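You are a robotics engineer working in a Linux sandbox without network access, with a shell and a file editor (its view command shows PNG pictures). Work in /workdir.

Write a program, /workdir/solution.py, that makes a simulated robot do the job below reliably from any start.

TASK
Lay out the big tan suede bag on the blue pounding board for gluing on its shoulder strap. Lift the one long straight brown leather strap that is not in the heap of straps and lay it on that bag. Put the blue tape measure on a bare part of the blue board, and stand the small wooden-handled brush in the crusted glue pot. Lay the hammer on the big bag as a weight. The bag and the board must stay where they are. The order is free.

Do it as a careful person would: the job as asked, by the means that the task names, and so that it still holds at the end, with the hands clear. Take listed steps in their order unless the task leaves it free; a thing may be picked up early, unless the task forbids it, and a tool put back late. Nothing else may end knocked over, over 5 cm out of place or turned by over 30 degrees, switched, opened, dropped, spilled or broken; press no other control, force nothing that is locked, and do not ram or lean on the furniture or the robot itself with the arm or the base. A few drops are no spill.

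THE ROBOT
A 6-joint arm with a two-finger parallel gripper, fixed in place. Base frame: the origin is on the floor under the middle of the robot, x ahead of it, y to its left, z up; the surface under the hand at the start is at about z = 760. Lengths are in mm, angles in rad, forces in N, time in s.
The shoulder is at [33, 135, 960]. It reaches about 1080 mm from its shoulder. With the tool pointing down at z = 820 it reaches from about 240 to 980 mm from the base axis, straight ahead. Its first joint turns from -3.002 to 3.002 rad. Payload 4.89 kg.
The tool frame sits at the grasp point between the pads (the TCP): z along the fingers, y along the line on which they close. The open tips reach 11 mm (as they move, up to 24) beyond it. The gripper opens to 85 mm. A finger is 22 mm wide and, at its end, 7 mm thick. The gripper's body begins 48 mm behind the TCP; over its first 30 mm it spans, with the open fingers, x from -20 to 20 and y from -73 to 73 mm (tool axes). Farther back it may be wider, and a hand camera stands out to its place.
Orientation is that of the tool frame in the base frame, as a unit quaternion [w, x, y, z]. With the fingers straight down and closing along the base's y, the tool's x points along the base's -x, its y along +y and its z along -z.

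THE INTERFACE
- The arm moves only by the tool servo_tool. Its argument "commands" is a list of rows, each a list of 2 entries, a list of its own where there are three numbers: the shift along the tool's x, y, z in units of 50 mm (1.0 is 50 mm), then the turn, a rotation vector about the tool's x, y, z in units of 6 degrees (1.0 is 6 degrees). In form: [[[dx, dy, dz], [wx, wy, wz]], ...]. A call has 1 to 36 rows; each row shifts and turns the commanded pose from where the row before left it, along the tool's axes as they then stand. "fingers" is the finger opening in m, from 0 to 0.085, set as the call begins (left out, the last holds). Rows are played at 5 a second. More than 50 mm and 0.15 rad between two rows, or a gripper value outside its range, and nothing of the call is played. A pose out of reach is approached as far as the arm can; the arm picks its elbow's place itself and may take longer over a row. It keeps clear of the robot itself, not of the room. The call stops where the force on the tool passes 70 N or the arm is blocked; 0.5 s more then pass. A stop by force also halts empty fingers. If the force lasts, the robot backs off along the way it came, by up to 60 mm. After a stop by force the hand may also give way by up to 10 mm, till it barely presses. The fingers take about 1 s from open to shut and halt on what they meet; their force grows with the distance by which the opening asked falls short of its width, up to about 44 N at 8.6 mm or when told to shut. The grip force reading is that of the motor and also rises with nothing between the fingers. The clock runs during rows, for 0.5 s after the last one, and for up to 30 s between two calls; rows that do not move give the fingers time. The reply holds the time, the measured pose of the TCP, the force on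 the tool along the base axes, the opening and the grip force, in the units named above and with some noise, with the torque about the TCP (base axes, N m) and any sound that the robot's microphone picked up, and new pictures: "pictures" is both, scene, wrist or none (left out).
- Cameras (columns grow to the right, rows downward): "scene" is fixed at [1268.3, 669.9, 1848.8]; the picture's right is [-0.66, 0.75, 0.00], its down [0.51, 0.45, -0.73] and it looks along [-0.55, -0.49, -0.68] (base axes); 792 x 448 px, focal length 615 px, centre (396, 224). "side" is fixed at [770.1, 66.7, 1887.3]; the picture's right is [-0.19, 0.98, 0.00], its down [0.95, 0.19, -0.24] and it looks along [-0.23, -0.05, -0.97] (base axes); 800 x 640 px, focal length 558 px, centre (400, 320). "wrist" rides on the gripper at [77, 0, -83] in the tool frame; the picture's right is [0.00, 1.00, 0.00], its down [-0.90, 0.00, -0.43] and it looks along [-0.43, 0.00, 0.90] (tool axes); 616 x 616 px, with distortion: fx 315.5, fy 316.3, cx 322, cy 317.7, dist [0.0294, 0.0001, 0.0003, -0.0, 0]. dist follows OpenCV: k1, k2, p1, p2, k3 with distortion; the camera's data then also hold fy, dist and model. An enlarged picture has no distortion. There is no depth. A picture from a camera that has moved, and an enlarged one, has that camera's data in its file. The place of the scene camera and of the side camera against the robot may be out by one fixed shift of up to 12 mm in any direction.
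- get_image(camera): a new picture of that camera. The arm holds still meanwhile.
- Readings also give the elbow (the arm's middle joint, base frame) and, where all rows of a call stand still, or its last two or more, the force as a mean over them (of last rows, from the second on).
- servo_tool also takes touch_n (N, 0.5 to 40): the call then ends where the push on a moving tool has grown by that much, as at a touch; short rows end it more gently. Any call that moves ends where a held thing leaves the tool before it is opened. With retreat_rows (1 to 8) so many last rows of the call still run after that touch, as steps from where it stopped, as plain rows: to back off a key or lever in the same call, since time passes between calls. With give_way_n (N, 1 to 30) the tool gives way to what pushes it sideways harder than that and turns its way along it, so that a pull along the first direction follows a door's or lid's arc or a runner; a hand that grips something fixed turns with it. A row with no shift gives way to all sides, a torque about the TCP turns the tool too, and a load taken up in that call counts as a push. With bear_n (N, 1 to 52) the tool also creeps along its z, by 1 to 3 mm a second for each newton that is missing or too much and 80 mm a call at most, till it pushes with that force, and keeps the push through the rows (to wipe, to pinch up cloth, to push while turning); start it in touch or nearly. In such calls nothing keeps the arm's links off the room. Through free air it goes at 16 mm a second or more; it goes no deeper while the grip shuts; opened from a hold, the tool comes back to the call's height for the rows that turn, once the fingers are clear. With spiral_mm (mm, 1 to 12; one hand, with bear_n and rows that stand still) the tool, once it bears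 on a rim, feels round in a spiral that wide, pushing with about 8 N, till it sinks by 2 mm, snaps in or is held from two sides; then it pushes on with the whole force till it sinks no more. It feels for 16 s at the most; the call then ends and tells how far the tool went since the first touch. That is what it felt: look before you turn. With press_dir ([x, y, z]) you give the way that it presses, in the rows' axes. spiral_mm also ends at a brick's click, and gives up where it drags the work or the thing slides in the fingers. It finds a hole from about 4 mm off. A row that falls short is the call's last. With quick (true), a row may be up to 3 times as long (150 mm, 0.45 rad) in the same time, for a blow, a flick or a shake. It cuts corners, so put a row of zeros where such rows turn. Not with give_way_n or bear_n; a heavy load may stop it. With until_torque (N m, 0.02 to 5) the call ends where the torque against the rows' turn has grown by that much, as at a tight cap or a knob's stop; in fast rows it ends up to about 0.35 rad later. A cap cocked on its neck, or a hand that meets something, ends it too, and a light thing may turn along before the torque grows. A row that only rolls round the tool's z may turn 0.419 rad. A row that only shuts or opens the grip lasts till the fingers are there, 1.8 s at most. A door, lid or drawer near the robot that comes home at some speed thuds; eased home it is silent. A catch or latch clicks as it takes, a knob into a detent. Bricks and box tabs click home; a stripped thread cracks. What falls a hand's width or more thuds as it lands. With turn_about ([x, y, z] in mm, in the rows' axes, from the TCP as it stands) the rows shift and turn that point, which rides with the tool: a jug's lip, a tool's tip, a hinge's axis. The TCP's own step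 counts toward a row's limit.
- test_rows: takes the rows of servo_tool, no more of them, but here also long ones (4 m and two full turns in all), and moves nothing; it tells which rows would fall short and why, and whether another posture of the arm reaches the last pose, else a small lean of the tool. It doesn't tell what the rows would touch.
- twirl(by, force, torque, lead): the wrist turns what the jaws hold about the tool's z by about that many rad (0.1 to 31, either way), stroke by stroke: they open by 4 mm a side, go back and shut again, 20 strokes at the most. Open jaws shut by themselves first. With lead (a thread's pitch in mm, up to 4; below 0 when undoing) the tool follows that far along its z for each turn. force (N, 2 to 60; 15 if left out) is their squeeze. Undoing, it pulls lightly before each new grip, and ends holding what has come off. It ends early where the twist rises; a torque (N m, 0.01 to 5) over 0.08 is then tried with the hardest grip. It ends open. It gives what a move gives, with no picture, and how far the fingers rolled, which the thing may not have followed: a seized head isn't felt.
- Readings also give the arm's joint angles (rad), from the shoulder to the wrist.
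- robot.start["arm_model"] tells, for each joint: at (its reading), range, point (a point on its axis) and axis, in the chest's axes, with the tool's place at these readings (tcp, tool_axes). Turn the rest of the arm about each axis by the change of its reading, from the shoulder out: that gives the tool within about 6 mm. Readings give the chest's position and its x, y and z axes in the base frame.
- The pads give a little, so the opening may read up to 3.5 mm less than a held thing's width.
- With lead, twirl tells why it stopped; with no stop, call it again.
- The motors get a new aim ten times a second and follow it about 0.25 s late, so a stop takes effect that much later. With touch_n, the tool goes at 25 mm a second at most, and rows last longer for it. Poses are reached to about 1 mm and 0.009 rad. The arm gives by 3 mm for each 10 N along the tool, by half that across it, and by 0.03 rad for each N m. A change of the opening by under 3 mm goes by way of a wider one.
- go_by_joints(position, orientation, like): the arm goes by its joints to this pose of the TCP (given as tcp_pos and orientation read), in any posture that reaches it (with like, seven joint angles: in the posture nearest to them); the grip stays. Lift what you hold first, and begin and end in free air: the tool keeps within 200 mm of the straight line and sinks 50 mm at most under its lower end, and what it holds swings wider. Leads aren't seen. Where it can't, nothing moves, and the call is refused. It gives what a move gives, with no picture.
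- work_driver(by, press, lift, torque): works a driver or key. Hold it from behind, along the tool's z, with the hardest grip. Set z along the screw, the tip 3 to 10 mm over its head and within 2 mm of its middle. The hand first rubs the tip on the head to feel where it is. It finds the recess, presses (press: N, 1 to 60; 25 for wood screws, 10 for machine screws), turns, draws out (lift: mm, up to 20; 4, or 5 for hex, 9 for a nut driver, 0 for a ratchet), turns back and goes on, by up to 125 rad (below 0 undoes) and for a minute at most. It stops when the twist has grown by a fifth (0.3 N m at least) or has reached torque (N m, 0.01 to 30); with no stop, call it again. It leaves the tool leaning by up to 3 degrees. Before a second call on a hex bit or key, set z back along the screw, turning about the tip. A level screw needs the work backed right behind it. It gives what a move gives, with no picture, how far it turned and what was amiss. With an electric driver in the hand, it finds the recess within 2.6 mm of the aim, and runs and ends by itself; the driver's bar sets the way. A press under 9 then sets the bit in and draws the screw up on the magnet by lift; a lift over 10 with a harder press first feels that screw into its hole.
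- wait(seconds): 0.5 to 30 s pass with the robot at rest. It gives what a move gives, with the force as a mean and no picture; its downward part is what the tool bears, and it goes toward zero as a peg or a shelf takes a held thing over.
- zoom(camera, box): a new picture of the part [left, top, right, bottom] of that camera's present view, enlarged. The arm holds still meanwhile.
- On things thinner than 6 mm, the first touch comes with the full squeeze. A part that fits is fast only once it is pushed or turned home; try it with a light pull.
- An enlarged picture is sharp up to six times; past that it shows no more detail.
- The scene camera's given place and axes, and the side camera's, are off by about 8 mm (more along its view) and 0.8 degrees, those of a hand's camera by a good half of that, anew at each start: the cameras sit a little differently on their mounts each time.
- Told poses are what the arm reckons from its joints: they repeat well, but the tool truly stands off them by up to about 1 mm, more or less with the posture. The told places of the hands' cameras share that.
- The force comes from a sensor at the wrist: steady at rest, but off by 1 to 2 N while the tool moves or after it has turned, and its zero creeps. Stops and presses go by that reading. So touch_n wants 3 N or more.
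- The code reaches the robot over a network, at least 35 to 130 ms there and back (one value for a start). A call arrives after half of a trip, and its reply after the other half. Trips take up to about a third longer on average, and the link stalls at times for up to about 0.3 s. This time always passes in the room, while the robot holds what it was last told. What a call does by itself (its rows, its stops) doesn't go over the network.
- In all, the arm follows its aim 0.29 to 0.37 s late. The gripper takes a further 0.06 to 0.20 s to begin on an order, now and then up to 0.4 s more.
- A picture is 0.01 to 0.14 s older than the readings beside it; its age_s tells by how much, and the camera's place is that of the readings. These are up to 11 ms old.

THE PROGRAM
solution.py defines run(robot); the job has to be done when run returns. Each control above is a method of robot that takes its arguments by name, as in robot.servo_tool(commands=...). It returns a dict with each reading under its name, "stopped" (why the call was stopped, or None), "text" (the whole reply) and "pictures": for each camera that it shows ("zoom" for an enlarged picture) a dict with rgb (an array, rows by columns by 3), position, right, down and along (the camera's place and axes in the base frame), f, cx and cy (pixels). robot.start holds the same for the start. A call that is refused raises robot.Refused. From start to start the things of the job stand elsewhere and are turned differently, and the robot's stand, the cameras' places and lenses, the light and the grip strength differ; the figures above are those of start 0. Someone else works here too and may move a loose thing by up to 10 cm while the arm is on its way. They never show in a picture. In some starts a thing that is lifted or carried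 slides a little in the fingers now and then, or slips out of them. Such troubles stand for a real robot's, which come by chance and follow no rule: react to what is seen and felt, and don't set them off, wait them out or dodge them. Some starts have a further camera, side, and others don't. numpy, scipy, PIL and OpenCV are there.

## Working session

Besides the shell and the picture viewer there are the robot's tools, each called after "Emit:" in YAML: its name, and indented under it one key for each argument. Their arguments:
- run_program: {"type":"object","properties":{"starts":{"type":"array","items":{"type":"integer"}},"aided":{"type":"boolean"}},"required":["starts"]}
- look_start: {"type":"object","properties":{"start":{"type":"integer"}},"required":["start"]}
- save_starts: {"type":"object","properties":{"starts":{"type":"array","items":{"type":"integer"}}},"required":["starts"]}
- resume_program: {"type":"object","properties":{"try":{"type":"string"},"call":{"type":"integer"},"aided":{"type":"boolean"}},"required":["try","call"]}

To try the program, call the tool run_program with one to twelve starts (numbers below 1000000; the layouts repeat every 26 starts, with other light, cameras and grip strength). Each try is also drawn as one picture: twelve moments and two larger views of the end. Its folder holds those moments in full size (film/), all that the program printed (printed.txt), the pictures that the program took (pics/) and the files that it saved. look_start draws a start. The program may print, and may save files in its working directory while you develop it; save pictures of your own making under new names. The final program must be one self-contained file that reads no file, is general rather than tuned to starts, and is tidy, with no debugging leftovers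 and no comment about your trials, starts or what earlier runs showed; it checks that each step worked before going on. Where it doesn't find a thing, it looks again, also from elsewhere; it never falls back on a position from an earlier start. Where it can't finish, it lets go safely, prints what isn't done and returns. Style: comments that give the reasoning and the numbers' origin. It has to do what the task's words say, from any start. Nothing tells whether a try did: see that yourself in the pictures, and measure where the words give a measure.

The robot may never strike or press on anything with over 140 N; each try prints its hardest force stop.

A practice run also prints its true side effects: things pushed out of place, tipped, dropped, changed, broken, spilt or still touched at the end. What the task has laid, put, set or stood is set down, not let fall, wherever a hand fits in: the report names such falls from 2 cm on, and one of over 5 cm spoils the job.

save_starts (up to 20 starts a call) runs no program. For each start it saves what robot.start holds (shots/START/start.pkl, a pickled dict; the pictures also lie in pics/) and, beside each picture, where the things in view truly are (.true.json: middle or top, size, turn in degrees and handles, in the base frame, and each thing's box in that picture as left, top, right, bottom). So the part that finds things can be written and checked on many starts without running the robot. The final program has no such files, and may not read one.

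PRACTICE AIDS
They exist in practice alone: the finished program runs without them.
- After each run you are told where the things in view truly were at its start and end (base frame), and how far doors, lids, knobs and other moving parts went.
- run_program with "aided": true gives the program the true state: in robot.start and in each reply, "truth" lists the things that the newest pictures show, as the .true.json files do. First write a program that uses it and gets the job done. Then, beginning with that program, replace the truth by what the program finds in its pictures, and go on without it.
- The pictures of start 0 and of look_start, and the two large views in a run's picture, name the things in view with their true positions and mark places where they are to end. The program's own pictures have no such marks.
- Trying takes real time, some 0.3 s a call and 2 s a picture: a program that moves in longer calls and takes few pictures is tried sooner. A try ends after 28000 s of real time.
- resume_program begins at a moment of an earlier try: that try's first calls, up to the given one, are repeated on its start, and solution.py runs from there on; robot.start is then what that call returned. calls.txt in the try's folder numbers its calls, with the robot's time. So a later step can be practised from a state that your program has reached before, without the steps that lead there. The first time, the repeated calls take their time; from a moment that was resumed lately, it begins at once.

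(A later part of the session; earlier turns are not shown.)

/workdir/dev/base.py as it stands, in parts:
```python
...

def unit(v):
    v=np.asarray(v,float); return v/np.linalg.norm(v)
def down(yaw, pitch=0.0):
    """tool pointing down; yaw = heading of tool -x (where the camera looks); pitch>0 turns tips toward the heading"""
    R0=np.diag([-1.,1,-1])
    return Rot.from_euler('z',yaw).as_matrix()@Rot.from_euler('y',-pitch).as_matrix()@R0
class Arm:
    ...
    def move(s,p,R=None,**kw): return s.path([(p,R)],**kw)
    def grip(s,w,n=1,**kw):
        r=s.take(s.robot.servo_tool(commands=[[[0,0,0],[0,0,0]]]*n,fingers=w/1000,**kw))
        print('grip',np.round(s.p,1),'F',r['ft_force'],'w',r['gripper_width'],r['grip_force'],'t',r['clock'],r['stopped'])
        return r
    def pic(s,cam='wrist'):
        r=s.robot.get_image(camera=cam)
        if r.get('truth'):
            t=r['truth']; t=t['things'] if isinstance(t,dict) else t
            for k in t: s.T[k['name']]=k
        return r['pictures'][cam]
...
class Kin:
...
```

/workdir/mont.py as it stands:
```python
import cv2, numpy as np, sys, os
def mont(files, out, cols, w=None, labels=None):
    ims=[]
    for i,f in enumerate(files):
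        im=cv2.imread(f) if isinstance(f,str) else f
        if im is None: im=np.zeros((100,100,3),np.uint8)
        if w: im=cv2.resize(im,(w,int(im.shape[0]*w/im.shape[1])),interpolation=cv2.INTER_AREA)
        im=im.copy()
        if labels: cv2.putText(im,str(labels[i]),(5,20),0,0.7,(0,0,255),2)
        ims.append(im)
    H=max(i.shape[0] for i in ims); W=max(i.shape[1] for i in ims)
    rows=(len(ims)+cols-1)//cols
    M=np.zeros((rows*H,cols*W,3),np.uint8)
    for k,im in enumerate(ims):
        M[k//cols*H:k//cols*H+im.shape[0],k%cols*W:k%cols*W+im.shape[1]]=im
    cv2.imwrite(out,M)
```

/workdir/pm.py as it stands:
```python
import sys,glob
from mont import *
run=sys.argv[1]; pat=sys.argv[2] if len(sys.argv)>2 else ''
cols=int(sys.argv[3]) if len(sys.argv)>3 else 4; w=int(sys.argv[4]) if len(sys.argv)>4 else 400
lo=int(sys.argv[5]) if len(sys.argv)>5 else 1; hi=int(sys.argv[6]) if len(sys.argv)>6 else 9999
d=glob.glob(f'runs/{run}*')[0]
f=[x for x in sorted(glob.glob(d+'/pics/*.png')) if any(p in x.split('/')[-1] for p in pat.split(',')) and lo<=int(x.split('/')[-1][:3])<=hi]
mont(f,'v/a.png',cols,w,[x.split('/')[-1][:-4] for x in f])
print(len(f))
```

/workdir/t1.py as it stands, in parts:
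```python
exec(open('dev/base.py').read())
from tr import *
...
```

Emit:
run_program:
  starts: [2,28,54,80]
  aided: true

```text
start 2: the program ran to its end; ended at 89 s after 48 calls; force stops 0; side effects: hammer was dropped, not set down; cobbler's hammer was let fall 8 cm into its place; picture: runs/007_start2/film.png
truly, at the start (base frame, mm): long shoulder strap middle [400.0, -51.0, 761.0], its own corners [[379.0, 269.0, 761.0], [395.0, -371.0, 761.0], [421.0, -370.0, 761.0], [405.0, 269.0, 761.0]], 100% lying open; suede shoulder bag middle [754.0, 312.0, 788.0]; tape measure middle [500.0, 30.0, 793.0], turned -90.0 degrees; pounding board top [825.0, 235.0, 770.0], turned -87.0 degrees; glue brush middle [510.0, -113.0, 763.0], turned -90.0 degrees; crusted glue pot middle [550.0, -300.0, 801.0], turned -90.0 degrees; cobbler's hammer middle [685.0, -308.0, 774.0], turned -90.0 degrees
truly, at the end (base frame, mm): long shoulder strap middle [400.0, -51.0, 761.0], its own corners [[379.0, 269.0, 761.0], [395.0, -371.0, 761.0], [421.0, -370.0, 761.0], [405.0, 269.0, 761.0]], 100% lying open; suede shoulder bag middle [754.0, 312.0, 788.0]; tape measure middle [500.0, 30.0, 793.0], turned -90.0 degrees; pounding board top [825.0, 235.0, 770.0], turned -87.0 degrees; glue brush middle [565.0, -281.0, 839.0], turned -129.0 degrees; crusted glue pot middle [550.0, -300.0, 801.0], turned -90.0 degrees; cobbler's hammer middle [701.0, -357.0, 779.0], turned -85.0 degrees; leather offcut middle [829.0, -281.0, 761.0], its own corners [[868.0, -245.0, 761.0], [779.0, -298.0, 761.0], [790.0, -317.0, 761.0], [879.0, -263.0, 761.0]], 100% lying open; green rubber mat middle [885.0, -400.0, 761.0], its own corners [[1043.0, -355.0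, 761.0], [733.0, -341.0, 761.0], [728.0, -446.0, 761.0], [1038.0, -460.0, 761.0]], 100% lying open; small suede bag with D-rings middle [913.0, -493.0, 802.0]; leather offcut middle [912.0, -345.0, 763.0], its own corners [[943.0, -322.0, 761.0], [873.0, -347.0, 763.0], [881.0, -368.0, 764.0], [950.0, -343.0, 761.0]], 100% lying open; leather offcut middle [921.0, -284.0, 762.0], its own corners [[942.0, -253.0, 761.0], [886.0, -298.0, 761.0], [900.0, -315.0, 763.0], [955.0, -270.0, 763.0]], 100% lying open; small flat olive suede bag middle [872.0, -505.0, 775.0]; front D-ring of the small bag middle [953.0, -472.0, 825.0], turned 75.0 degrees; small flat tan suede bag middle [842.0, -539.0, 766.0]; leather offcut middle [967.0, -306.0, 761.0], its own corners [[1016.0, -301.0, 761.0], [921.0, -290.0, 761.0], [919.0, -312.0, 761.0], [1013.0, -323.0, 761.0]], 100% lying open
5. 795.] F [-1.5, 0.2, -0.1] Tq [-0.08, -0.17, 0.07] w 34.7 0.0 t 42.0 None
move [509.8 -74.6 783.5] want [510. -75. 770.] F [-1.0, -1.5, 0.9] Tq [0.21, -0.14, 0.0] w 34.7 0.1 t 43.8 stopped in row 6: the force on the tool changed by as much as was asked; the commanded pose now lies on the row's line, as far along as the tool got
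move [509.8 -74.8 785.6] want [509.8 -74.6 785.5] F [0.1, -1.4, -0.2] Tq [0.19, 0.03, -0.01] w 34.7 0.1 t 44.6 None
grip [509.8 -74.7 785.7] F [0.1, -1.7, -0.1] w 13.1 28.6 t 45.9 None
move [511.  -75.  980.1] want [510. -75. 980.] F [-0.6, -1.1, 0.5] Tq [0.15, -0.09, -0.01] w 13.1 29.2 t 47.9 None
   TRUE glue brush [511.0, -114.0, 958.0] -90.0 0 [954.0, 961.0] None
move [ 553.5 -294.4  988.3] want [ 553.5 -294.3  987.9] F [-0.1, -0.8, -0.4] Tq [0.09, -0.04, -0.12] w 12.8 28.7 t 51.2 None
   TRUE glue brush [559.0, -285.0, 945.0] -122.0 76 [868.0, 1021.0] None
[-1.145, 0.536, 0.0, 1.531, 0.92, 0.639, 0.351]
move [ 554.  -294.   909.4] want [ 553.5 -294.3  867.9] F [0.0, 0.4, 1.1] Tq [-0.13, 0.06, -0.03] w 12.8 29.3 t 56.2 stopped in row 22: the force on the tool changed by as much as was asked; the commanded pose now lies on the row's line, as far along as the tool got
   TRUE glue brush [559.0, -284.0, 866.0] -122.0 75 [790.0, 943.0] None
tip [ 550.09681039 -299.90159695  791.54442625]
move [ 553.2 -294.9  911.4] want [ 553.5 -294.3  911.4] F [-0.2, 0.2, 0.1] Tq [-0.04, 0.01, -0.04] w 12.8 28.9 t 57.1 None
move [ 562.1 -280.9  911.2] want [ 561.9 -280.6  911.4] F [0.0, -0.1, 0.0] Tq [-0.02, -0.01, 0.0] w 12.8 28.9 t 58.8 None
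move [ 561.3 -280.6  910.6] want [ 561.9 -280.6  909.9] F [0.2, 0.2, 2.4] Tq [-0.1, -0.07, -0.07] w 12.8 29.0 t 59.6 None
   TRUE glue brush [567.0, -271.0, 866.0] -122.0 76 [790.0, 943.0] None
   TRUE crusted glue pot [550.0, -300.0, 801.0] -90.0 0 [760.0, 843.0] None
grip [ 561.3 -280.6  910.6] F [-0.9, 0.7, 0.0] w 24.8 0.0 t 61.8 None
   TRUE glue brush [565.0, -281.0, 839.0] -129.0 37 [790.0, 889.0] None
move [ 536.7 -321.9  922.3] want [ 535.9 -321.9  922.9] F [0.1, 0.6, 0.1] Tq [-0.01, 0.02, -0.03] w 24.8 0.0 t 63.3 None
move [ 536.3 -321.1 1043. ] want [ 536.7 -321.9 1042.3] F [-0.1, -0.8, -0.3] Tq [0.07, -0.03, 0.06] w 24.8 0.0 t 64.7 None
move [ 619.7 -300.  1040.7] want [ 620. -300. 1041.] F [1.1, 0.2, 1.3] Tq [0.03, 0.02, 0.11] w 85.1 0.1 t 68.5 None
   TRUE glue brush [565.0, -281.0, 839.0] -129.0 37 [790.0, 889.0] None
   TRUE crusted glue pot [550.0, -300.0, 801.0] -90.0 0 [760.0, 843.0] None

start 28: the program ran to its end; ended at 91 s after 48 calls; force stops 0; side effects: none; picture: runs/007_start28/film.png
truly, at the start (base frame, mm): long shoulder strap middle [400.0, -51.0, 761.0], its own corners [[379.0, 269.0, 761.0], [395.0, -371.0, 761.0], [421.0, -370.0, 761.0], [405.0, 269.0, 761.0]], 100% lying open; suede shoulder bag middle [754.0, 312.0, 788.0]; tape measure middle [500.0, 30.0, 793.0], turned -90.0 degrees; pounding board top [825.0, 235.0, 770.0], turned -87.0 degrees; glue brush middle [510.0, -113.0, 763.0], turned -90.0 degrees; crusted glue pot middle [550.0, -300.0, 801.0], turned -90.0 degrees; cobbler's hammer middle [685.0, -308.0, 774.0], turned -90.0 degrees
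truly, at the end (base frame, mm): long shoulder strap middle [400.0, -51.0, 761.0], its own corners [[379.0, 269.0, 761.0], [395.0, -371.0, 761.0], [421.0, -370.0, 761.0], [405.0, 269.0, 761.0]], 100% lying open; suede shoulder bag middle [754.0, 313.0, 785.0]; tape measure middle [500.0, 30.0, 793.0], turned -90.0 degrees; pounding board top [825.0, 235.0, 770.0], turned -87.0 degrees; glue brush middle [566.0, -280.0, 840.0], turned -134.0 degrees; crusted glue pot middle [550.0, -300.0, 801.0], turned -90.0 degrees; cobbler's hammer middle [844.0, 213.0, 787.0], turned -1.0 degrees; leather offcut middle [829.0, -281.0, 761.0], its own corners [[868.0, -245.0, 761.0], [779.0, -298.0, 761.0], [790.0, -317.0, 761.0], [879.0, -263.0, 761.0]], 100% lying open; green rubber mat middle [885.0, -400.0, 761.0], its own corners [[1043.0, -355.0, 761.0], [733.0, -341.0, 761.0], [728.0, -446.0, 761.0], [1038.0, -460.0, 761.0]], 100% lying open; small suede bag with D-rings middle [914.0, -493.0, 803.0]; leather offcut middle [912.0, -345.0, 763.0], its own corners [[943.0, -322.0, 761.0], [873.0, -347.0, 763.0], [881.0, -368.0, 764.0], [950.0, -343.0, 761.0]], 100% lying open; leather offcut middle [921.0, -284.0, 762.0], its own corners [[942.0, -253.0, 761.0], [886.0, -298.0, 761.0], [900.0, -315.0, 763.0], [955.0, -270.0, 763.0]], 100% lying open; small flat olive suede bag middle [872.0, -505.0, 776.0]; front D-ring of the small bag middle [953.0, -472.0, 825.0], turned 75.0 degrees; small flat tan suede bag middle [842.0, -539.0, 766.0]; leather offcut middle [967.0, -306.0, 761.0], its own corners [[1016.0, -301.0, 761.0], [921.0, -290.0, 761.0], [919.0, -312.0, 761.0], [1013.0, -323.0, 761.0]], 100% lying open
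] F [2.2, 1.4, 1.8] Tq [-0.25, 0.26, 0.06] w 35.2 0.1 t 41.9 None
move [509.4 -75.1 783.1] want [510. -75. 770.] F [-1.7, -0.1, 2.3] Tq [0.07, -0.18, 0.01] w 35.2 0.0 t 43.8 stopped in row 6: the force on the tool changed by as much as was asked; the commanded pose now lies on the row's line, as far along as the tool got
move [509.5 -74.9 785.1] want [509.4 -75.1 785.1] F [-0.7, 0.1, -0.1] Tq [-0.02, -0.1, 0.01] w 35.2 0.1 t 44.7 None
grip [509.4 -74.9 785.1] F [-0.9, -0.1, -0.2] w 12.7 34.8 t 46.2 None
move [509.6 -74.8 980. ] want [510. -75. 980.] F [-0.3, 0.0, -0.6] Tq [-0.01, -0.06, -0.01] w 12.7 34.7 t 48.3 None
   TRUE glue brush [509.0, -113.0, 958.0] -90.0 0 [954.0, 962.0] None
move [ 549.  -301.4  988.1] want [ 549.2 -301.3  988.1] F [-1.4, -2.2, -3.5] Tq [0.45, -0.2, 0.19] w 12.7 34.6 t 51.7 None
   TRUE glue brush [557.0, -289.0, 946.0] -120.0 80 [869.0, 1024.0] None
[-1.164, 0.583, 0.0, 1.492, 0.803, 0.63, 0.237]
move [ 549.1 -301.3  909.1] want [ 549.2 -301.3  868.1] F [-0.2, 0.0, 1.3] Tq [0.01, -0.05, -0.04] w 12.7 35.3 t 57.0 stopped in row 23: the force on the tool changed by as much as was asked; the commanded pose now lies on the row's line, as far along as the tool got
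   TRUE glue brush [557.0, -288.0, 867.0] -122.0 80 [790.0, 945.0] None
tip [ 550.04287918 -299.71251139  791.04666096]
move [ 549.1 -301.3  911.1] want [ 549.2 -301.3  911.1] F [-0.4, -0.3, -0.2] Tq [0.02, -0.02, -0.04] w 12.7 34.6 t 58.1 None
move [ 559.9 -283.9  911.1] want [ 559.6 -284.2  911.1] F [-0.1, 0.0, -0.4] Tq [0.02, -0.03, -0.01] w 12.7 35.0 t 60.0 None
move [ 559.8 -284.4  910. ] want [ 559.6 -284.2  909.6] F [0.1, 0.2, 0.2] Tq [-0.05, 0.04, -0.02] w 12.7 34.7 t 60.9 None
   TRUE glue brush [568.0, -271.0, 868.0] -122.0 80 [791.0, 946.0] None
   TRUE crusted glue pot [550.0, -300.0, 801.0] -90.0 0 [760.0, 843.0] None
grip [ 559.8 -284.4  910.1] F [0.0, -0.1, 0.0] w 24.8 0.2 t 63.3 None
   TRUE glue brush [566.0, -280.0, 840.0] -134.0 37 [790.0, 891.0] None
move [ 533.5 -326.1  918.2] want [ 534.4 -326.6  918.7] F [0.2, -0.5, -0.4] Tq [0.05, -0.02, 0.06] w 24.8 0.0 t 65.0 None
move [ 534.  -326.8 1038.6] want [ 533.5 -326.1 1038.2] F [-0.1, 0.2, 0.1] Tq [-0.01, 0.01, -0.03] w 24.8 0.1 t 66.3 None
move [ 620.1 -299.3 1040.1] want [ 620. -300. 1041.] F [0.0, 0.8, -0.3] Tq [-0.11, -0.01, -0.18] w 85.2 0.1 t 70.4 None
   TRUE glue brush [566.0, -280.0, 840.0] -134.0 37 [790.0, 891.0] None
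   TRUE crusted glue pot [550.0, -300.0, 801.0] -90.0 0 [760.0, 843.0] None

start 54: the program ran to its end; ended at 87 s after 48 calls; force stops 0; side effects: none; picture: runs/007_start54/film.png
truly, at the start (base frame, mm): long shoulder strap middle [400.0, -51.0, 761.0], its own corners [[379.0, 269.0, 761.0], [395.0, -371.0, 761.0], [421.0, -370.0, 761.0], [405.0, 269.0, 761.0]], 100% lying open; suede shoulder bag middle [754.0, 312.0, 788.0]; tape measure middle [500.0, 30.0, 793.0], turned -90.0 degrees; pounding board top [825.0, 235.0, 770.0], turned -87.0 degrees; glue brush middle [510.0, -113.0, 763.0], turned -90.0 degrees; crusted glue pot middle [550.0, -300.0, 801.0], turned -90.0 degrees; cobbler's hammer middle [685.0, -308.0, 774.0], turned -90.0 degrees
truly, at the end (base frame, mm): long shoulder strap middle [400.0, -51.0, 761.0], its own corners [[379.0, 269.0, 761.0], [395.0, -371.0, 761.0], [421.0, -370.0, 761.0], [405.0, 269.0, 761.0]], 100% lying open; suede shoulder bag middle [754.0, 313.0, 785.0]; tape measure middle [500.0, 30.0, 793.0], turned -90.0 degrees; pounding board top [825.0, 235.0, 770.0], turned -87.0 degrees; glue brush middle [566.0, -281.0, 839.0], turned -130.0 degrees; crusted glue pot middle [550.0, -300.0, 801.0], turned -90.0 degrees; cobbler's hammer middle [836.0, 211.0, 788.0], turned 1.0 degrees; leather offcut middle [829.0, -281.0, 761.0], its own corners [[868.0, -245.0, 761.0], [779.0, -298.0, 761.0], [790.0, -317.0, 761.0], [879.0, -263.0, 761.0]], 100% lying open; green rubber mat middle [885.0, -400.0, 761.0], its own corners [[1043.0, -355.0, 761.0], [733.0, -341.0, 761.0], [728.0, -446.0, 761.0], [1038.0, -460.0, 761.0]], 100% lying open; small suede bag with D-rings middle [914.0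, -493.0, 803.0]; leather offcut middle [912.0, -345.0, 763.0], its own corners [[943.0, -322.0, 761.0], [873.0, -347.0, 763.0], [881.0, -368.0, 764.0], [950.0, -343.0, 761.0]], 100% lying open; leather offcut middle [921.0, -284.0, 762.0], its own corners [[942.0, -253.0, 761.0], [886.0, -298.0, 761.0], [900.0, -315.0, 763.0], [955.0, -270.0, 763.0]], 100% lying open; small flat olive suede bag middle [872.0, -505.0, 776.0]; front D-ring of the small bag middle [953.0, -472.0, 825.0], turned 75.0 degrees; small flat tan suede bag middle [842.0, -539.0, 766.0]; leather offcut middle [967.0, -306.0, 761.0], its own corners [[1016.0, -301.0, 761.0], [921.0, -290.0, 761.0], [919.0, -312.0, 761.0], [1013.0, -323.0, 761.0]], 100% lying open
95.] F [3.9, 3.0, 4.4] Tq [-0.48, 0.51, 0.03] w 34.8 0.0 t 40.4 None
move [510.1 -75.4 783.2] want [510. -75. 770.] F [-0.5, 0.4, 1.4] Tq [-0.04, -0.06, 0.0] w 34.8 0.0 t 42.2 stopped in row 7: the force on the tool changed by as much as was asked; the commanded pose now lies on the row's line, as far along as the tool got
move [510.4 -75.1 785.3] want [510.1 -75.4 785.2] F [-0.5, 0.4, -0.6] Tq [-0.06, -0.05, -0.01] w 34.8 0.0 t 43.2 None
grip [510.4 -75.2 785.2] F [-0.1, 0.5, -0.4] w 12.9 42.9 t 44.6 None
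move [509.6 -74.9 980. ] want [510. -75. 980.] F [0.3, 0.0, -0.9] Tq [0.0, 0.05, 0.0] w 12.9 42.8 t 46.6 None
   TRUE glue brush [510.0, -113.0, 958.0] -90.0 0 [955.0, 962.0] None
move [ 557.7 -288.1  986.6] want [ 557.8 -287.3  987.1] F [-0.6, -2.5, -1.0] Tq [0.15, -0.11, 0.24] w 12.9 42.9 t 49.7 None
   TRUE glue brush [563.0, -280.0, 944.0] -121.0 73 [868.0, 1019.0] None
[-1.129, 0.499, 0.0, 1.566, 1.025, 0.648, 0.431]
move [ 557.2 -288.1  908. ] want [ 557.8 -287.3  867.1] F [-0.2, 0.4, 1.1] Tq [-0.04, -0.01, -0.01] w 12.9 42.4 t 54.7 stopped in row 22: the force on the tool changed by as much as was asked; the commanded pose now lies on the row's line, as far along as the tool got
   TRUE glue brush [562.0, -280.0, 865.0] -122.0 73 [790.0, 941.0] None
tip [ 549.28649874 -300.30166755  790.83133607]
move [ 557.7 -287.   909.8] want [ 557.8 -287.3  910. ] F [-0.5, -0.4, -0.1] Tq [0.03, -0.04, -0.04] w 12.9 43.2 t 55.6 None
move [ 563.8 -277.5  909.4] want [ 564.1 -277.   910. ] F [-0.4, 0.1, 0.0] Tq [-0.04, -0.01, -0.06] w 12.9 42.9 t 56.8 None
move [ 563.7 -277.6  909.5] want [ 564.1 -277.   908.5] F [0.5, -0.1, -0.2] Tq [-0.01, 0.01, 0.04] w 12.9 42.8 t 57.7 None
   TRUE glue brush [568.0, -270.0, 867.0] -122.0 73 [792.0, 942.0] None
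   TRUE crusted glue pot [550.0, -300.0, 801.0] -90.0 0 [760.0, 843.0] None
grip [ 564.2 -276.7  908.7] F [0.6, 0.7, 0.3] w 24.8 0.1 t 59.6 None
   TRUE glue brush [566.0, -281.0, 839.0] -130.0 37 [790.0, 889.0] None
move [ 539.7 -318.   924.6] want [ 539.4 -317.3  924. ] F [0.2, 0.4, -0.3] Tq [0.0, -0.01, -0.02] w 24.8 0.0 t 61.1 None
move [ 539.9 -317.5 1044.8] want [ 539.7 -318.  1044.6] F [-0.1, 0.1, 0.3] Tq [-0.03, 0.02, -0.02] w 24.8 0.0 t 62.3 None
move [ 620.4 -299.8 1040.8] want [ 620. -300. 1041.] F [-2.6, -1.1, -2.8] Tq [0.25, -0.14, -0.21] w 85.1 0.1 t 66.2 None
   TRUE glue brush [566.0, -281.0, 839.0] -130.0 37 [790.0, 889.0] None
   TRUE crusted glue pot [550.0, -300.0, 801.0] -90.0 0 [760.0, 843.0] None

start 80: the program ran to its end; ended at 87 s after 48 calls; force stops 0; side effects: hammer was dropped, not set down; cobbler's hammer was let fall 8 cm into its place; picture: runs/007_start80/film.png
truly, at the start (base frame, mm): long shoulder strap middle [400.0, -51.0, 761.0], its own corners [[379.0, 269.0, 761.0], [395.0, -371.0, 761.0], [421.0, -370.0, 761.0], [405.0, 269.0, 761.0]], 100% lying open; suede shoulder bag middle [754.0, 312.0, 788.0]; tape measure middle [500.0, 30.0, 793.0], turned -90.0 degrees; pounding board top [825.0, 235.0, 770.0], turned -87.0 degrees; glue brush middle [510.0, -113.0, 763.0], turned -90.0 degrees; crusted glue pot middle [550.0, -300.0, 801.0], turned -90.0 degrees; cobbler's hammer middle [685.0, -308.0, 774.0], turned -90.0 degrees
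truly, at the end (base frame, mm): long shoulder strap middle [400.0, -51.0, 761.0], its own corners [[379.0, 269.0, 761.0], [395.0, -371.0, 761.0], [421.0, -370.0, 761.0], [405.0, 269.0, 761.0]], 100% lying open; suede shoulder bag middle [754.0, 312.0, 786.0]; tape measure middle [500.0, 30.0, 793.0], turned -90.0 degrees; pounding board top [825.0, 235.0, 770.0], turned -87.0 degrees; glue brush middle [567.0, -279.0, 841.0], turned -139.0 degrees; crusted glue pot middle [550.0, -300.0, 801.0], turned -90.0 degrees; cobbler's hammer middle [859.0, 217.0, 787.0], turned 3.0 degrees; leather offcut middle [829.0, -281.0, 761.0], its own corners [[868.0, -245.0, 761.0], [779.0, -298.0, 761.0], [790.0, -317.0, 761.0], [879.0, -263.0, 761.0]], 100% lying open; green rubber mat middle [885.0, -400.0, 761.0], its own corners [[1043.0, -355.0, 761.0], [733.0, -341.0, 761.0], [728.0, -446.0, 761.0], [1038.0, -460.0, 761.0]], 100% lying open; small suede bag with D-rings middle [914.0, -493.0, 803.0]; leather offcut middle [912.0, -345.0, 763.0], its own corners [[943.0, -322.0, 761.0], [873.0, -347.0, 763.0], [881.0, -368.0, 764.0], [950.0, -343.0, 761.0]], 100% lying open; leather offcut middle [921.0, -284.0, 762.0], its own corners [[942.0, -253.0, 761.0], [886.0, -298.0, 761.0], [900.0, -315.0, 763.0], [955.0, -270.0, 763.0]], 100% lying open; small flat olive suede bag middle [872.0, -505.0, 776.0]; front D-ring of the small bag middle [953.0, -472.0, 825.0], turned 75.0 degrees; small flat tan suede bag middle [842.0, -539.0, 766.0]; leather offcut middle [967.0, -306.0, 761.0], its own corners [[1016.0, -301.0, 761.0], [921.0, -290.0, 761.0], [919.0, -312.0, 761.0], [1013.0, -323.0, 761.0]], 100% lying open
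-75. 795.] F [-4.3, -2.5, 2.0] Tq [0.62, -0.8, -0.14] w 35.1 0.1 t 38.7 None
move [509.6 -75.  783.4] want [510. -75. 770.] F [-0.3, 1.1, 0.6] Tq [-0.12, 0.02, 0.02] w 35.1 0.1 t 40.6 stopped in row 6: the force on the tool changed by as much as was asked; the commanded pose now lies on the row's line, as far along as the tool got
move [510.2 -76.  785.4] want [509.6 -75.  785.4] F [0.1, 1.4, -0.5] Tq [-0.2, 0.03, 0.01] w 35.1 0.1 t 41.5 None
grip [509.8 -75.1 785.2] F [0.1, 1.1, -0.6] w 13.2 25.6 t 43.0 None
move [509.7 -74.7 980.4] want [510. -75. 980.] F [-0.1, 1.4, -1.0] Tq [-0.18, -0.02, -0.01] w 13.2 25.7 t 45.1 None
   TRUE glue brush [510.0, -113.0, 959.0] -90.0 0 [955.0, 962.0] None
move [ 553.7 -295.1  988.1] want [ 553.5 -294.3  987.9] F [2.0, 4.1, 2.1] Tq [-0.45, 0.27, 0.06] w 12.9 25.3 t 48.5 None
   TRUE glue brush [560.0, -285.0, 946.0] -120.0 76 [869.0, 1022.0] None
[-1.147, 0.541, 0.0, 1.525, 0.913, 0.641, 0.337]
move [ 554.3 -293.3  908.6] want [ 553.5 -294.3  867.9] F [0.8, -0.2, 2.1] Tq [-0.14, 0.08, 0.1] w 12.9 25.7 t 53.6 stopped in row 23: the force on the tool changed by as much as was asked; the commanded pose now lies on the row's line, as far along as the tool got
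   TRUE glue brush [561.0, -284.0, 866.0] -120.0 76 [790.0, 943.0] None
tip [ 551.34960047 -299.23189299  790.71824659]
move [ 553.5 -294.8  910.8] want [ 553.5 -294.3  910.6] F [1.0, -0.4, 0.1] Tq [0.0, 0.05, 0.15] w 12.9 26.0 t 54.6 None
move [ 563.3 -277.9  910.2] want [ 563.4 -278.1  910.6] F [-1.2, -1.0, 0.4] Tq [-0.03, 0.0, -0.06] w 12.9 26.3 t 56.4 None
move [ 563.4 -278.4  909.4] want [ 563.4 -278.1  909.1] F [-0.2, -0.7, 0.1] Tq [-0.03, 0.01, 0.04] w 12.9 25.9 t 57.3 None
   TRUE glue brush [570.0, -269.0, 867.0] -120.0 76 [790.0, 944.0] None
   TRUE crusted glue pot [550.0, -300.0, 801.0] -90.0 0 [760.0, 843.0] None
grip [ 563.4 -278.4  909.4] F [0.4, -0.7, -0.1] w 24.9 0.0 t 59.5 None
   TRUE glue brush [567.0, -279.0, 841.0] -139.0 38 [790.0, 892.0] None
move [ 538.5 -319.7  920.8] want [ 538.2 -319.9  921.4] F [0.0, 0.4, 0.3] Tq [-0.04, 0.04, -0.02] w 25.2 0.1 t 61.1 None
move [ 538.2 -319.5 1041.5] want [ 538.5 -319.7 1040.8] F [-0.5, -0.2, -0.5] Tq [0.09, -0.06, -0.02] w 25.2 0.1 t 62.4 None
move [ 620.4 -300.1 1041.3] want [ 620. -300. 1041.] F [2.5, -1.0, -3.3] Tq [-0.11, 0.66, -0.05] w 85.2 0.0 t 66.3 None
   TRUE glue brush [567.0, -279.0, 841.0] -139.0 38 [790.0, 892.0] None
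   TRUE crusted glue pot [550.0, -300.0, 801.0] -90.0 0 [760.0, 843.0] None
```

```bash
cd /workdir; for s in 2 28 54 80; do echo == $s; sed -n 5,21p runs/007_start$s/printed.txt | sed 's/want \[[^]]*\]//; s/the force on the tool changed.*//; s/cobbler.s hammer//' | cut -c1-150; done
```

```text
== 2
grip [ 699.3 -257.8  785.7] F [0.3, -1.0, -1.8] w 19.6 28.8 t 11.5 None
move [ 699.  -257.5  795.2]  F [-0.9, 0.0, -3.1] Tq [-0.04, -0.12, 0.02] w 19.6 28.8 t 13.6 None
   TRUE  [683.0, -307.0, 791.0] -90.0 9 [754.0, 828.0] None
move [ 699.5 -257.5  814.9]  F [-0.6, 0.3, -5.4] Tq [-0.12, -0.14, -0.03] w 19.6 28.1 t 16.1 None
   TRUE  [683.0, -303.0, 823.0] -91.0 29 [749.0, 898.0] None
move [ 698.7 -257.7  855.2]  F [-1.4, -0.5, -1.3] Tq [0.06, -0.23, -0.02] w 0.0 21.4 t 18.6 stopped in row 9: the held thing left the tool; the comman
   TRUE  [701.0, -357.0, 779.0] -85.0 3 [755.0, 802.0] None
move [ 699.3 -258.1  930.1]  F [-0.1, -0.5, -2.1] Tq [0.08, -0.03, -0.01] w 0.0 21.8 t 21.1 None
   TRUE  [701.0, -357.0, 779.0] -85.0 3 [755.0, 803.0] None
move [773.2 221.9 929.9]  F [1.6, 0.6, -1.8] Tq [-0.04, 0.16, -0.08] w 0.0 21.8 t 26.7 None
   TRUE  [701.0, -357.0, 779.0] -85.0 3 [755.0, 803.0] None
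move [773.4 222.  799.1]  F [-0.9, 0.5, 1.7] Tq [-0.05, -0.07, -0.02] w 0.0 21.4 t 33.0 stopped in row 28: 
   TRUE  [701.0, -357.0, 779.0] -85.0 3 [755.0, 803.0] None
   TRUE suede shoulder bag [754.0, 312.0, 786.0] None None None 851.0
grip [773.4 222.  798.5] F [-0.1, 0.2, 1.1] w 39.6 0.2 t 35.4 None
move [773.3 221.6 998.1]  F [0.1, 0.3, -0.4] Tq [-0.03, 0.02, -0.01] w 40.0 0.0 t 37.0 None
   TRUE  [701.0, -357.0, 779.0] -85.0 3 [755.0, 803.0] None
== 28
grip [ 698.7 -237.4  784.7] F [0.7, -0.2, -0.1] w 17.9 34.3 t 9.8 None
move [ 698.9 -238.1  793.7]  F [0.2, -0.3, -4.3] Tq [0.05, 0.02, -0.01] w 17.9 34.8 t 11.9 None
   TRUE  [684.0, -308.0, 784.0] -90.0 2 [763.0, 804.0] None
move [ 699.4 -238.   814.2]  F [0.1, 0.1, -4.7] Tq [-0.03, 0.01, -0.02] w 17.9 34.8 t 14.5 None
   TRUE  [684.0, -308.0, 804.0] -90.0 1 [783.0, 825.0] None
move [ 699.4 -238.1  853.6]  F [0.1, -0.4, -4.3] Tq [0.03, 0.02, -0.03] w 17.9 34.8 t 17.2 None
   TRUE  [684.0, -308.0, 844.0] -90.0 1 [823.0, 864.0] None
move [ 698.8 -238.2  930.4]  F [-0.5, 0.2, -4.6] Tq [-0.03, -0.06, 0.0] w 17.9 34.5 t 20.0 None
   TRUE  [683.0, -309.0, 920.0] -90.0 1 [899.0, 941.0] None
move [771.8 222.1 930.2]  F [-1.8, -1.3, -5.8] Tq [0.24, -0.19, -0.07] w 17.9 34.3 t 25.8 None
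   TRUE  [842.0, 208.0, 921.0] 0.0 5 [894.0, 948.0] None
move [774.  222.8 805. ]  F [0.8, 1.0, -2.1] Tq [-0.1, 0.12, 0.0] w 17.9 34.5 t 32.3 stopped in row 28: 
   TRUE  [845.0, 208.0, 797.0] 0.0 4 [771.0, 822.0] None
   TRUE suede shoulder bag [754.0, 313.0, 786.0] None None None 851.0
grip [774.2 222.8 805.2] F [0.6, -0.2, 0.7] w 40.4 0.1 t 34.9 None
move [ 774.   221.6 1004.4]  F [0.1, -0.3, -0.3] Tq [0.05, 0.0, -0.02] w 40.4 0.0 t 36.6 None
   TRUE  [844.0, 213.0, 787.0] -1.0 3 [763.0, 811.0] None
== 54
grip [ 698.6 -248.   785.1] F [0.7, 0.3, 0.1] w 18.9 42.8 t 10.0 None
move [ 698.2 -248.1  794.5]  F [-0.2, 0.1, -4.2] Tq [-0.05, -0.04, -0.03] w 18.9 43.3 t 12.0 None
   TRUE  [683.0, -307.0, 784.0] -90.0 1 [763.0, 805.0] None
move [ 698.5 -247.8  814.5]  F [0.7, 0.3, -4.4] Tq [-0.09, 0.08, -0.01] w 18.9 42.9 t 14.5 None
   TRUE  [683.0, -307.0, 804.0] -90.0 1 [783.0, 824.0] None
move [ 698.6 -247.9  854.5]  F [0.1, 0.3, -3.9] Tq [-0.11, -0.01, -0.01] w 18.9 42.9 t 17.0 None
   TRUE  [683.0, -308.0, 844.0] -90.0 1 [823.0, 864.0] None
move [ 699.6 -248.5  930.2]  F [0.3, 0.7, -4.0] Tq [-0.14, 0.03, -0.01] w 18.9 43.0 t 19.7 None
   TRUE  [684.0, -308.0, 920.0] -90.0 1 [899.0, 940.0] None
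move [771.8 222.7 932.2]  F [-4.0, -2.6, -7.8] Tq [0.42, -0.59, -0.05] w 18.9 42.9 t 25.2 None
   TRUE  [832.0, 208.0, 921.0] 0.0 2 [900.0, 943.0] None
move [774.7 223.1 800.7]  F [0.4, 1.6, -1.5] Tq [-0.1, -0.03, 0.02] w 18.9 43.2 t 31.6 stopped in row 29: 
   TRUE  [834.0, 208.0, 790.0] 0.0 2 [768.0, 811.0] None
   TRUE suede shoulder bag [754.0, 313.0, 785.0] None None None 850.0
grip [774.7 223.1 800.9] F [0.1, -0.1, -0.1] w 40.0 0.1 t 33.8 None
move [ 773.9  222.2 1001.3]  F [-0.3, -0.4, -0.6] Tq [0.07, -0.06, -0.02] w 40.0 0.1 t 35.4 None
   TRUE  [836.0, 211.0, 788.0] 1.0 3 [763.0, 812.0] None
== 80
grip [ 698.9 -267.2  785. ] F [0.7, -1.4, 0.6] w 20.1 25.9 t 9.5 None
move [ 699.2 -267.7  793.8]  F [-0.1, -1.0, -2.3] Tq [0.03, -0.13, -0.06] w 20.1 25.9 t 11.7 None
   TRUE  [684.0, -308.0, 788.0] -90.0 8 [753.0, 823.0] None
move [ 699.1 -267.5  814.6]  F [-0.7, -1.0, -2.9] Tq [0.11, -0.07, -0.02] w 20.1 25.6 t 14.2 None
   TRUE  [684.0, -305.0, 817.0] -91.0 26 [748.0, 887.0] None
move [ 699.4 -267.6  854.1]  F [-0.2, -0.8, -3.8] Tq [0.07, -0.02, -0.02] w 20.1 25.7 t 16.8 None
   TRUE  [684.0, -297.0, 868.0] -91.0 55 [758.0, 978.0] None
move [ 698.6 -267.8  930.1]  F [-0.6, -0.5, -3.9] Tq [0.02, -0.1, -0.01] w 20.1 25.8 t 19.6 None
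   TRUE  [683.0, -298.0, 944.0] -91.0 55 [834.0, 1053.0] None
move [772.2 221.5 930.7]  F [4.0, 0.9, -5.4] Tq [-0.38, 0.7, 0.13] w 20.1 25.3 t 25.4 None
   TRUE  [802.0, 206.0, 944.0] -1.0 55 [834.0, 1055.0] None
move [772.4 222.  855.8]  F [-1.0, 0.3, -2.1] Tq [-0.04, -0.19, 0.0] w 20.1 26.0 t 29.6 stopped in row 18: 
   TRUE  [803.0, 207.0, 869.0] 0.0 54 [760.0, 979.0] None
   TRUE suede shoulder bag [754.0, 312.0, 786.0] None None None 850.0
grip [772.3 222.  856. ] F [0.3, 0.9, 0.6] w 39.9 0.0 t 31.9 None
move [ 772.7  222.2 1055.7]  F [-0.4, 0.8, 0.1] Tq [-0.11, -0.05, -0.01] w 39.9 0.1 t 33.6 None
   TRUE  [859.0, 217.0, 787.0] 3.0 3 [764.0, 811.0] None
```

```bash
cd /workdir; python3 - <<'E'
s=open('dev/base.py').read()
s=s.replace("def unit(v):","_log=open('log.txt','w',buffering=1) if 'runs' in os.getcwd() else None\nimport builtins\ndef print(*a): builtins.print(*a,file=_log)\ndef unit(v):",1)
open('dev/base.py','w').write(s)
E
cat > dev/e6.py <<'E'
def run(robot):
    a=Arm(robot); T=a.T; K=Kin(robot.start)
    st=int(os.getcwd().split('start')[-1].split('_')[0]); var=st//26
    rad=math.radians
    def tr(n):
        a.pic('wrist');t=a.T[n]; print('   TRUE',n,t['centre'],t.get('yaw'),t.get('tilt'),t.get('foot_top_z'),a.T['crusted glue pot']['centre'])
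    t=T['glue brush']; c=np.array(t['centre']); y=rad(t['yaw']); d=np.array([math.cos(y),math.sin(y),0])
    m=c-42*d; R=down(y)
    a.move([m[0],m[1],950],R,fingers=0.035)
    a.move([m[0],m[1],795],R,hold=2)
    a.move([m[0],m[1],770],R,touch_n=4,step=3)
    a.move(a.p+[0,0,1.5]); a.grip(0)
    a.move([m[0],m[1],980],hold=2)
    p=np.array(T['crusted glue pot']['centre']); az=math.atan2(p[1],p[0]-60)
    lean,rr=[(4,30),(7,27),(10,26),(2,32)][var%4]
    h=az-math.pi/2
    R=down(h,rad(-90+lean)); f=-np.array([math.cos(h),math.sin(h),0])
    tip=np.array([-120,0,22.])
    def at(z,r): return np.array([p[0],p[1],z])+f*r-R@tip
    a.move(at(870,0),R,hold=2); a.move(at(805,0),R,hold=2)
    a.move(at(750,0),R,touch_n=3,step=3); tr('glue brush'); z=(a.p+a.R@tip)[2]; print('tip',a.p+a.R@tip)
    a.move(at(z+2,0))
    for r in (rr-9,rr-6,rr-3,rr):
        a.move(at(z+2,r),step=4,hold=3); tr('glue brush')
    a.move(at(z+0.3,rr)); tr('glue brush')
    a.grip(17,1); tr('glue brush'); tr('glue brush'); a.grip(25,5); tr('glue brush')
    a.move(a.p-50*a.R[:,2],step=15); a.move(a.p+[0,0,120]); 
    a.move(p+[70,0,200],down(0,rad(-25)),fingers=0.085); robot.wait(seconds=20); tr('glue brush')
E
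cat dev/base.py dev/e6.py > solution.py
```

```text
(no output)
```

Emit:
run_program:
  starts: [11,37,63,89]
  aided: true

```text
start 11: the program ran to its end; ended at 70 s after 35 calls; force stops 0; side effects: glue brush was dropped, not set down; picture: runs/008_start11/film.png
truly, at the start (base frame, mm): long shoulder strap middle [400.0, -51.0, 761.0], its own corners [[379.0, 269.0, 761.0], [395.0, -371.0, 761.0], [421.0, -370.0, 761.0], [405.0, 269.0, 761.0]], 100% lying open; suede shoulder bag middle [754.0, 312.0, 788.0]; tape measure middle [311.0, -69.0, 793.0], turned -23.0 degrees; pounding board top [825.0, 235.0, 770.0], turned -87.0 degrees; glue brush middle [503.0, -164.0, 763.0], turned 93.0 degrees; crusted glue pot middle [500.0, -507.0, 801.0], turned -177.0 degrees; cobbler's hammer middle [685.0, -308.0, 774.0], turned -90.0 degrees
truly, at the end (base frame, mm): long shoulder strap middle [400.0, -51.0, 761.0], its own corners [[379.0, 269.0, 761.0], [395.0, -371.0, 761.0], [421.0, -370.0, 761.0], [405.0, 269.0, 761.0]], 100% lying open; suede shoulder bag middle [754.0, 312.0, 788.0]; tape measure middle [311.0, -69.0, 793.0], turned -23.0 degrees; pounding board top [825.0, 235.0, 770.0], turned -87.0 degrees; glue brush middle [584.0, -482.0, 763.0], turned 73.0 degrees; crusted glue pot middle [500.0, -507.0, 801.0], turned -177.0 degrees; cobbler's hammer middle [685.0, -308.0, 774.0], turned -90.0 degrees; small suede bag with D-rings middle [914.0, -493.0, 803.0]; small flat tan suede bag middle [842.0, -539.0, 766.0]; small flat olive suede bag middle [872.0, -505.0, 776.0]; green rubber mat middle [885.0, -400.0, 761.0], its own corners [[1043.0, -355.0, 761.0], [733.0, -341.0, 761.0], [728.0, -446.0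, 761.0], [1038.0, -460.0, 761.0]], 100% lying open; leather offcut middle [829.0, -281.0, 761.0], its own corners [[868.0, -245.0, 761.0], [779.0, -298.0, 761.0], [790.0, -317.0, 761.0], [879.0, -263.0, 761.0]], 100% lying open; front D-ring of the small bag middle [953.0, -472.0, 825.0], turned 75.0 degrees; leather offcut middle [912.0, -345.0, 763.0], its own corners [[943.0, -322.0, 761.0], [873.0, -347.0, 763.0], [881.0, -368.0, 764.0], [950.0, -343.0, 761.0]], 100% lying open

start 37: the program ran to its end; ended at 71 s after 35 calls; force stops 0; side effects: glue brush was dropped, not set down; picture: runs/008_start37/film.png
truly, at the start (base frame, mm): long shoulder strap middle [400.0, -51.0, 761.0], its own corners [[379.0, 269.0, 761.0], [395.0, -371.0, 761.0], [421.0, -370.0, 761.0], [405.0, 269.0, 761.0]], 100% lying open; suede shoulder bag middle [754.0, 312.0, 788.0]; tape measure middle [311.0, -69.0, 793.0], turned -23.0 degrees; pounding board top [825.0, 235.0, 770.0], turned -87.0 degrees; glue brush middle [503.0, -164.0, 763.0], turned 93.0 degrees; crusted glue pot middle [500.0, -507.0, 801.0], turned -177.0 degrees; cobbler's hammer middle [685.0, -308.0, 774.0], turned -90.0 degrees; front D-ring middle [819.0, 353.0, 786.0], turned 74.0 degrees
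truly, at the end (base frame, mm): long shoulder strap middle [400.0, -51.0, 761.0], its own corners [[379.0, 269.0, 761.0], [395.0, -371.0, 761.0], [421.0, -370.0, 761.0], [405.0, 269.0, 761.0]], 100% lying open; suede shoulder bag middle [754.0, 312.0, 788.0]; tape measure middle [311.0, -69.0, 793.0], turned -23.0 degrees; pounding board top [825.0, 235.0, 770.0], turned -87.0 degrees; glue brush middle [578.0, -509.0, 763.0], turned 98.0 degrees; crusted glue pot middle [500.0, -507.0, 801.0], turned -177.0 degrees; cobbler's hammer middle [685.0, -308.0, 774.0], turned -90.0 degrees; small suede bag with D-rings middle [914.0, -493.0, 803.0]; small flat tan suede bag middle [842.0, -539.0, 766.0]; small flat olive suede bag middle [872.0, -505.0, 776.0]; green rubber mat middle [885.0, -400.0, 761.0], its own corners [[1043.0, -355.0, 761.0], [733.0, -341.0, 761.0], [728.0, -446.0, 761.0], [1038.0, -460.0, 761.0]], 100% lying open; leather offcut middle [829.0, -281.0, 761.0], its own corners [[868.0, -245.0, 761.0], [779.0, -298.0, 761.0], [790.0, -317.0, 761.0], [879.0, -263.0, 761.0]], 100% lying open; front D-ring of the small bag middle [953.0, -472.0, 825.0], turned 75.0 degrees; leather offcut middle [912.0, -345.0, 763.0], its own corners [[943.0, -322.0, 761.0], [873.0, -347.0, 763.0], [881.0, -368.0, 764.0], [950.0, -343.0, 761.0]], 100% lying open

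start 63: the program ran to its end; ended at 73 s after 35 calls; force stops 0; side effects: glue brush was dropped, not set down; picture: runs/008_start63/film.png
truly, at the start (base frame, mm): long shoulder strap middle [400.0, -51.0, 761.0], its own corners [[379.0, 269.0, 761.0], [395.0, -371.0, 761.0], [421.0, -370.0, 761.0], [405.0, 269.0, 761.0]], 100% lying open; suede shoulder bag middle [754.0, 312.0, 788.0]; tape measure middle [311.0, -69.0, 793.0], turned -23.0 degrees; pounding board top [825.0, 235.0, 770.0], turned -87.0 degrees; glue brush middle [503.0, -164.0, 763.0], turned 93.0 degrees; crusted glue pot middle [500.0, -507.0, 801.0], turned -177.0 degrees; cobbler's hammer middle [685.0, -308.0, 774.0], turned -90.0 degrees
truly, at the end (base frame, mm): long shoulder strap middle [400.0, -51.0, 761.0], its own corners [[379.0, 269.0, 761.0], [395.0, -371.0, 761.0], [421.0, -370.0, 761.0], [405.0, 269.0, 761.0]], 100% lying open; suede shoulder bag middle [754.0, 312.0, 788.0]; tape measure middle [311.0, -69.0, 793.0], turned -23.0 degrees; pounding board top [825.0, 235.0, 770.0], turned -87.0 degrees; glue brush middle [579.0, -490.0, 763.0], turned 128.0 degrees; crusted glue pot middle [500.0, -507.0, 801.0], turned -177.0 degrees; cobbler's hammer middle [685.0, -308.0, 774.0], turned -90.0 degrees; small suede bag with D-rings middle [914.0, -493.0, 803.0]; small flat tan suede bag middle [842.0, -539.0, 766.0]; small flat olive suede bag middle [872.0, -505.0, 776.0]; green rubber mat middle [885.0, -400.0, 761.0], its own corners [[1043.0, -355.0, 761.0], [733.0, -341.0, 761.0], [728.0, -446.0, 761.0], [1038.0, -460.0, 761.0]], 100% lying open; leather offcut middle [829.0, -281.0, 761.0], its own corners [[868.0, -245.0, 761.0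], [779.0, -298.0, 761.0], [790.0, -317.0, 761.0], [879.0, -263.0, 761.0]], 100% lying open; front D-ring of the small bag middle [953.0, -472.0, 825.0], turned 75.0 degrees; leather offcut middle [912.0, -345.0, 763.0], its own corners [[943.0, -322.0, 761.0], [873.0, -347.0, 763.0], [881.0, -368.0, 764.0], [950.0, -343.0, 761.0]], 100% lying open

start 89: the program ran to its end; ended at 72 s after 35 calls; force stops 0; side effects: glue brush was dropped, not set down; picture: runs/008_start89/film.png
truly, at the start (base frame, mm): long shoulder strap middle [400.0, -51.0, 761.0], its own corners [[379.0, 269.0, 761.0], [395.0, -371.0, 761.0], [421.0, -370.0, 761.0], [405.0, 269.0, 761.0]], 100% lying open; suede shoulder bag middle [754.0, 312.0, 788.0]; tape measure middle [311.0, -69.0, 793.0], turned -23.0 degrees; pounding board top [825.0, 235.0, 770.0], turned -87.0 degrees; glue brush middle [503.0, -164.0, 763.0], turned 93.0 degrees; crusted glue pot middle [500.0, -507.0, 801.0], turned -177.0 degrees; cobbler's hammer middle [685.0, -308.0, 774.0], turned -90.0 degrees
truly, at the end (base frame, mm): long shoulder strap middle [400.0, -51.0, 761.0], its own corners [[379.0, 269.0, 761.0], [395.0, -371.0, 761.0], [421.0, -370.0, 761.0], [405.0, 269.0, 761.0]], 100% lying open; suede shoulder bag middle [754.0, 312.0, 788.0]; tape measure middle [311.0, -69.0, 793.0], turned -23.0 degrees; pounding board top [825.0, 235.0, 770.0], turned -87.0 degrees; glue brush middle [597.0, -501.0, 763.0], turned 87.0 degrees; crusted glue pot middle [500.0, -507.0, 801.0], turned -177.0 degrees; cobbler's hammer middle [685.0, -308.0, 774.0], turned -90.0 degrees; small suede bag with D-rings middle [914.0, -493.0, 803.0]; small flat tan suede bag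 middle [842.0, -539.0, 766.0]; small flat olive suede bag middle [872.0, -505.0, 776.0]; green rubber mat middle [885.0, -400.0, 761.0], its own corners [[1043.0, -355.0, 761.0], [733.0, -341.0, 761.0], [728.0, -446.0, 761.0], [1038.0, -460.0, 761.0]], 100% lying open; leather offcut middle [829.0, -281.0, 761.0], its own corners [[868.0, -245.0, 761.0], [779.0, -298.0, 761.0], [790.0, -317.0, 761.0], [879.0, -263.0, 761.0]], 100% lying open; front D-ring of the small bag middle [953.0, -472.0, 825.0], turned 75.0 degrees; leather offcut middle [912.0, -345.0, 763.0], its own corners [[943.0, -322.0, 761.0], [873.0, -347.0, 763.0], [881.0, -368.0, 764.0], [950.0, -343.0, 761.0]], 100% lying open
```

```bash
cd /workdir; for s in 11 37 63 89; do echo == $s; grep -E "TRUE|tip" runs/008_start$s/log.txt | sed 's/glue brush//; s/\.0//g' | cut -c1-150; done; python3 pm.py 008_start11 wrist 5 380
```

```text
== 11
   TRUE  [522, -283, 919] 114 45 [871, 967] [500, -507, 801]
tip [ 496.7435833  -222.71009459  877044846 ]
   TRUE  [524, -321, 929] 111 45 [881, 977] [500, -507, 801]
   TRUE  [524, -351, 936] 110 45 [888, 984] [500, -507, 801]
   TRUE  [525, -357, 938] 110 45 [890, 986] [500, -507, 801]
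   TRUE  [526, -380, 943] 109 46 [895, 991] [500, -507, 801]
   TRUE  [525, -398, 947] 108 46 [900, 995] [500, -507, 801]
   TRUE  [584, -482, 763] 73 0 [760, 767] [500, -507, 801]
   TRUE  [584, -482, 763] 73 0 [760, 767] [500, -507, 801]
   TRUE  [584, -482, 763] 73 0 [760, 767] [500, -507, 801]
   TRUE  [584, -482, 763] 73 0 [760, 767] [500, -507, 801]
== 37
   TRUE  [528, -283, 915] 115 45 [866, 964] [500, -507, 801]
tip [ 501.57612089 -223.67994039  871.39686456]
   TRUE  [529, -320, 924] 112 46 [875, 973] [500, -507, 801]
   TRUE  [530, -349, 931] 111 46 [881, 980] [500, -507, 801]
   TRUE  [530, -356, 933] 110 46 [884, 982] [500, -507, 801]
   TRUE  [530, -374, 937] 110 46 [889, 986] [500, -507, 801]
   TRUE  [529, -393, 942] 109 46 [893, 991] [500, -507, 801]
   TRUE  [578, -509, 763] 98 0 [760, 767] [500, -507, 801]
   TRUE  [578, -509, 763] 98 0 [760, 767] [500, -507, 801]
   TRUE  [578, -509, 763] 98 0 [760, 767] [500, -507, 801]
   TRUE  [578, -509, 763] 98 0 [760, 767] [500, -507, 801]
== 63
   TRUE  [532, -283, 908] 115 48 [856, 960] [500, -507, 801]
tip [ 505.83435249 -225.63728778  860.72268414]
   TRUE  [533, -321, 916] 113 48 [864, 969] [500, -507, 801]
   TRUE  [532, -347, 922] 111 48 [870, 974] [500, -507, 801]
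   TRUE  [534, -357, 925] 110 48 [873, 977] [500, -507, 801]
   TRUE  [534, -379, 929] 109 49 [877, 981] [500, -507, 801]
   TRUE  [533, -399, 933] 108 49 [881, 985] [500, -507, 801]
   TRUE  [579, -490, 763] 128 180 [760, 767] [500, -507, 801]
   TRUE  [579, -490, 763] 128 180 [760, 767] [500, -507, 801]
   TRUE  [579, -490, 763] 128 180 [760, 767] [500, -507, 801]
   TRUE  [579, -490, 763] 128 180 [760, 767] [500, -507, 801]
== 89
   TRUE  [514, -277, 917] 112 48 [866, 967] [500, -507, 801]
tip [ 4901138282 -217.50016339  872.32876558]
   TRUE  [518, -324, 927] 110 49 [876, 978] [500, -507, 801]
   TRUE  [519, -358, 934] 109 49 [883, 985] [500, -507, 801]
   TRUE  [521, -364, 936] 108 49 [885, 987] [500, -507, 801]
   TRUE  [522, -391, 941] 107 49 [890, 992] [500, -507, 801]
   TRUE  [522, -411, 945] 106 50 [894, 996] [500, -507, 801]
   TRUE  [597, -501, 763] 87 180 [760, 767] [500, -507, 801]
   TRUE  [597, -501, 763] 87 180 [760, 767] [500, -507, 801]
   TRUE  [597, -501, 763] 87 180 [760, 767] [500, -507, 801]
   TRUE  [597, -501, 763] 87 180 [760, 767] [500, -507, 801]
10
```

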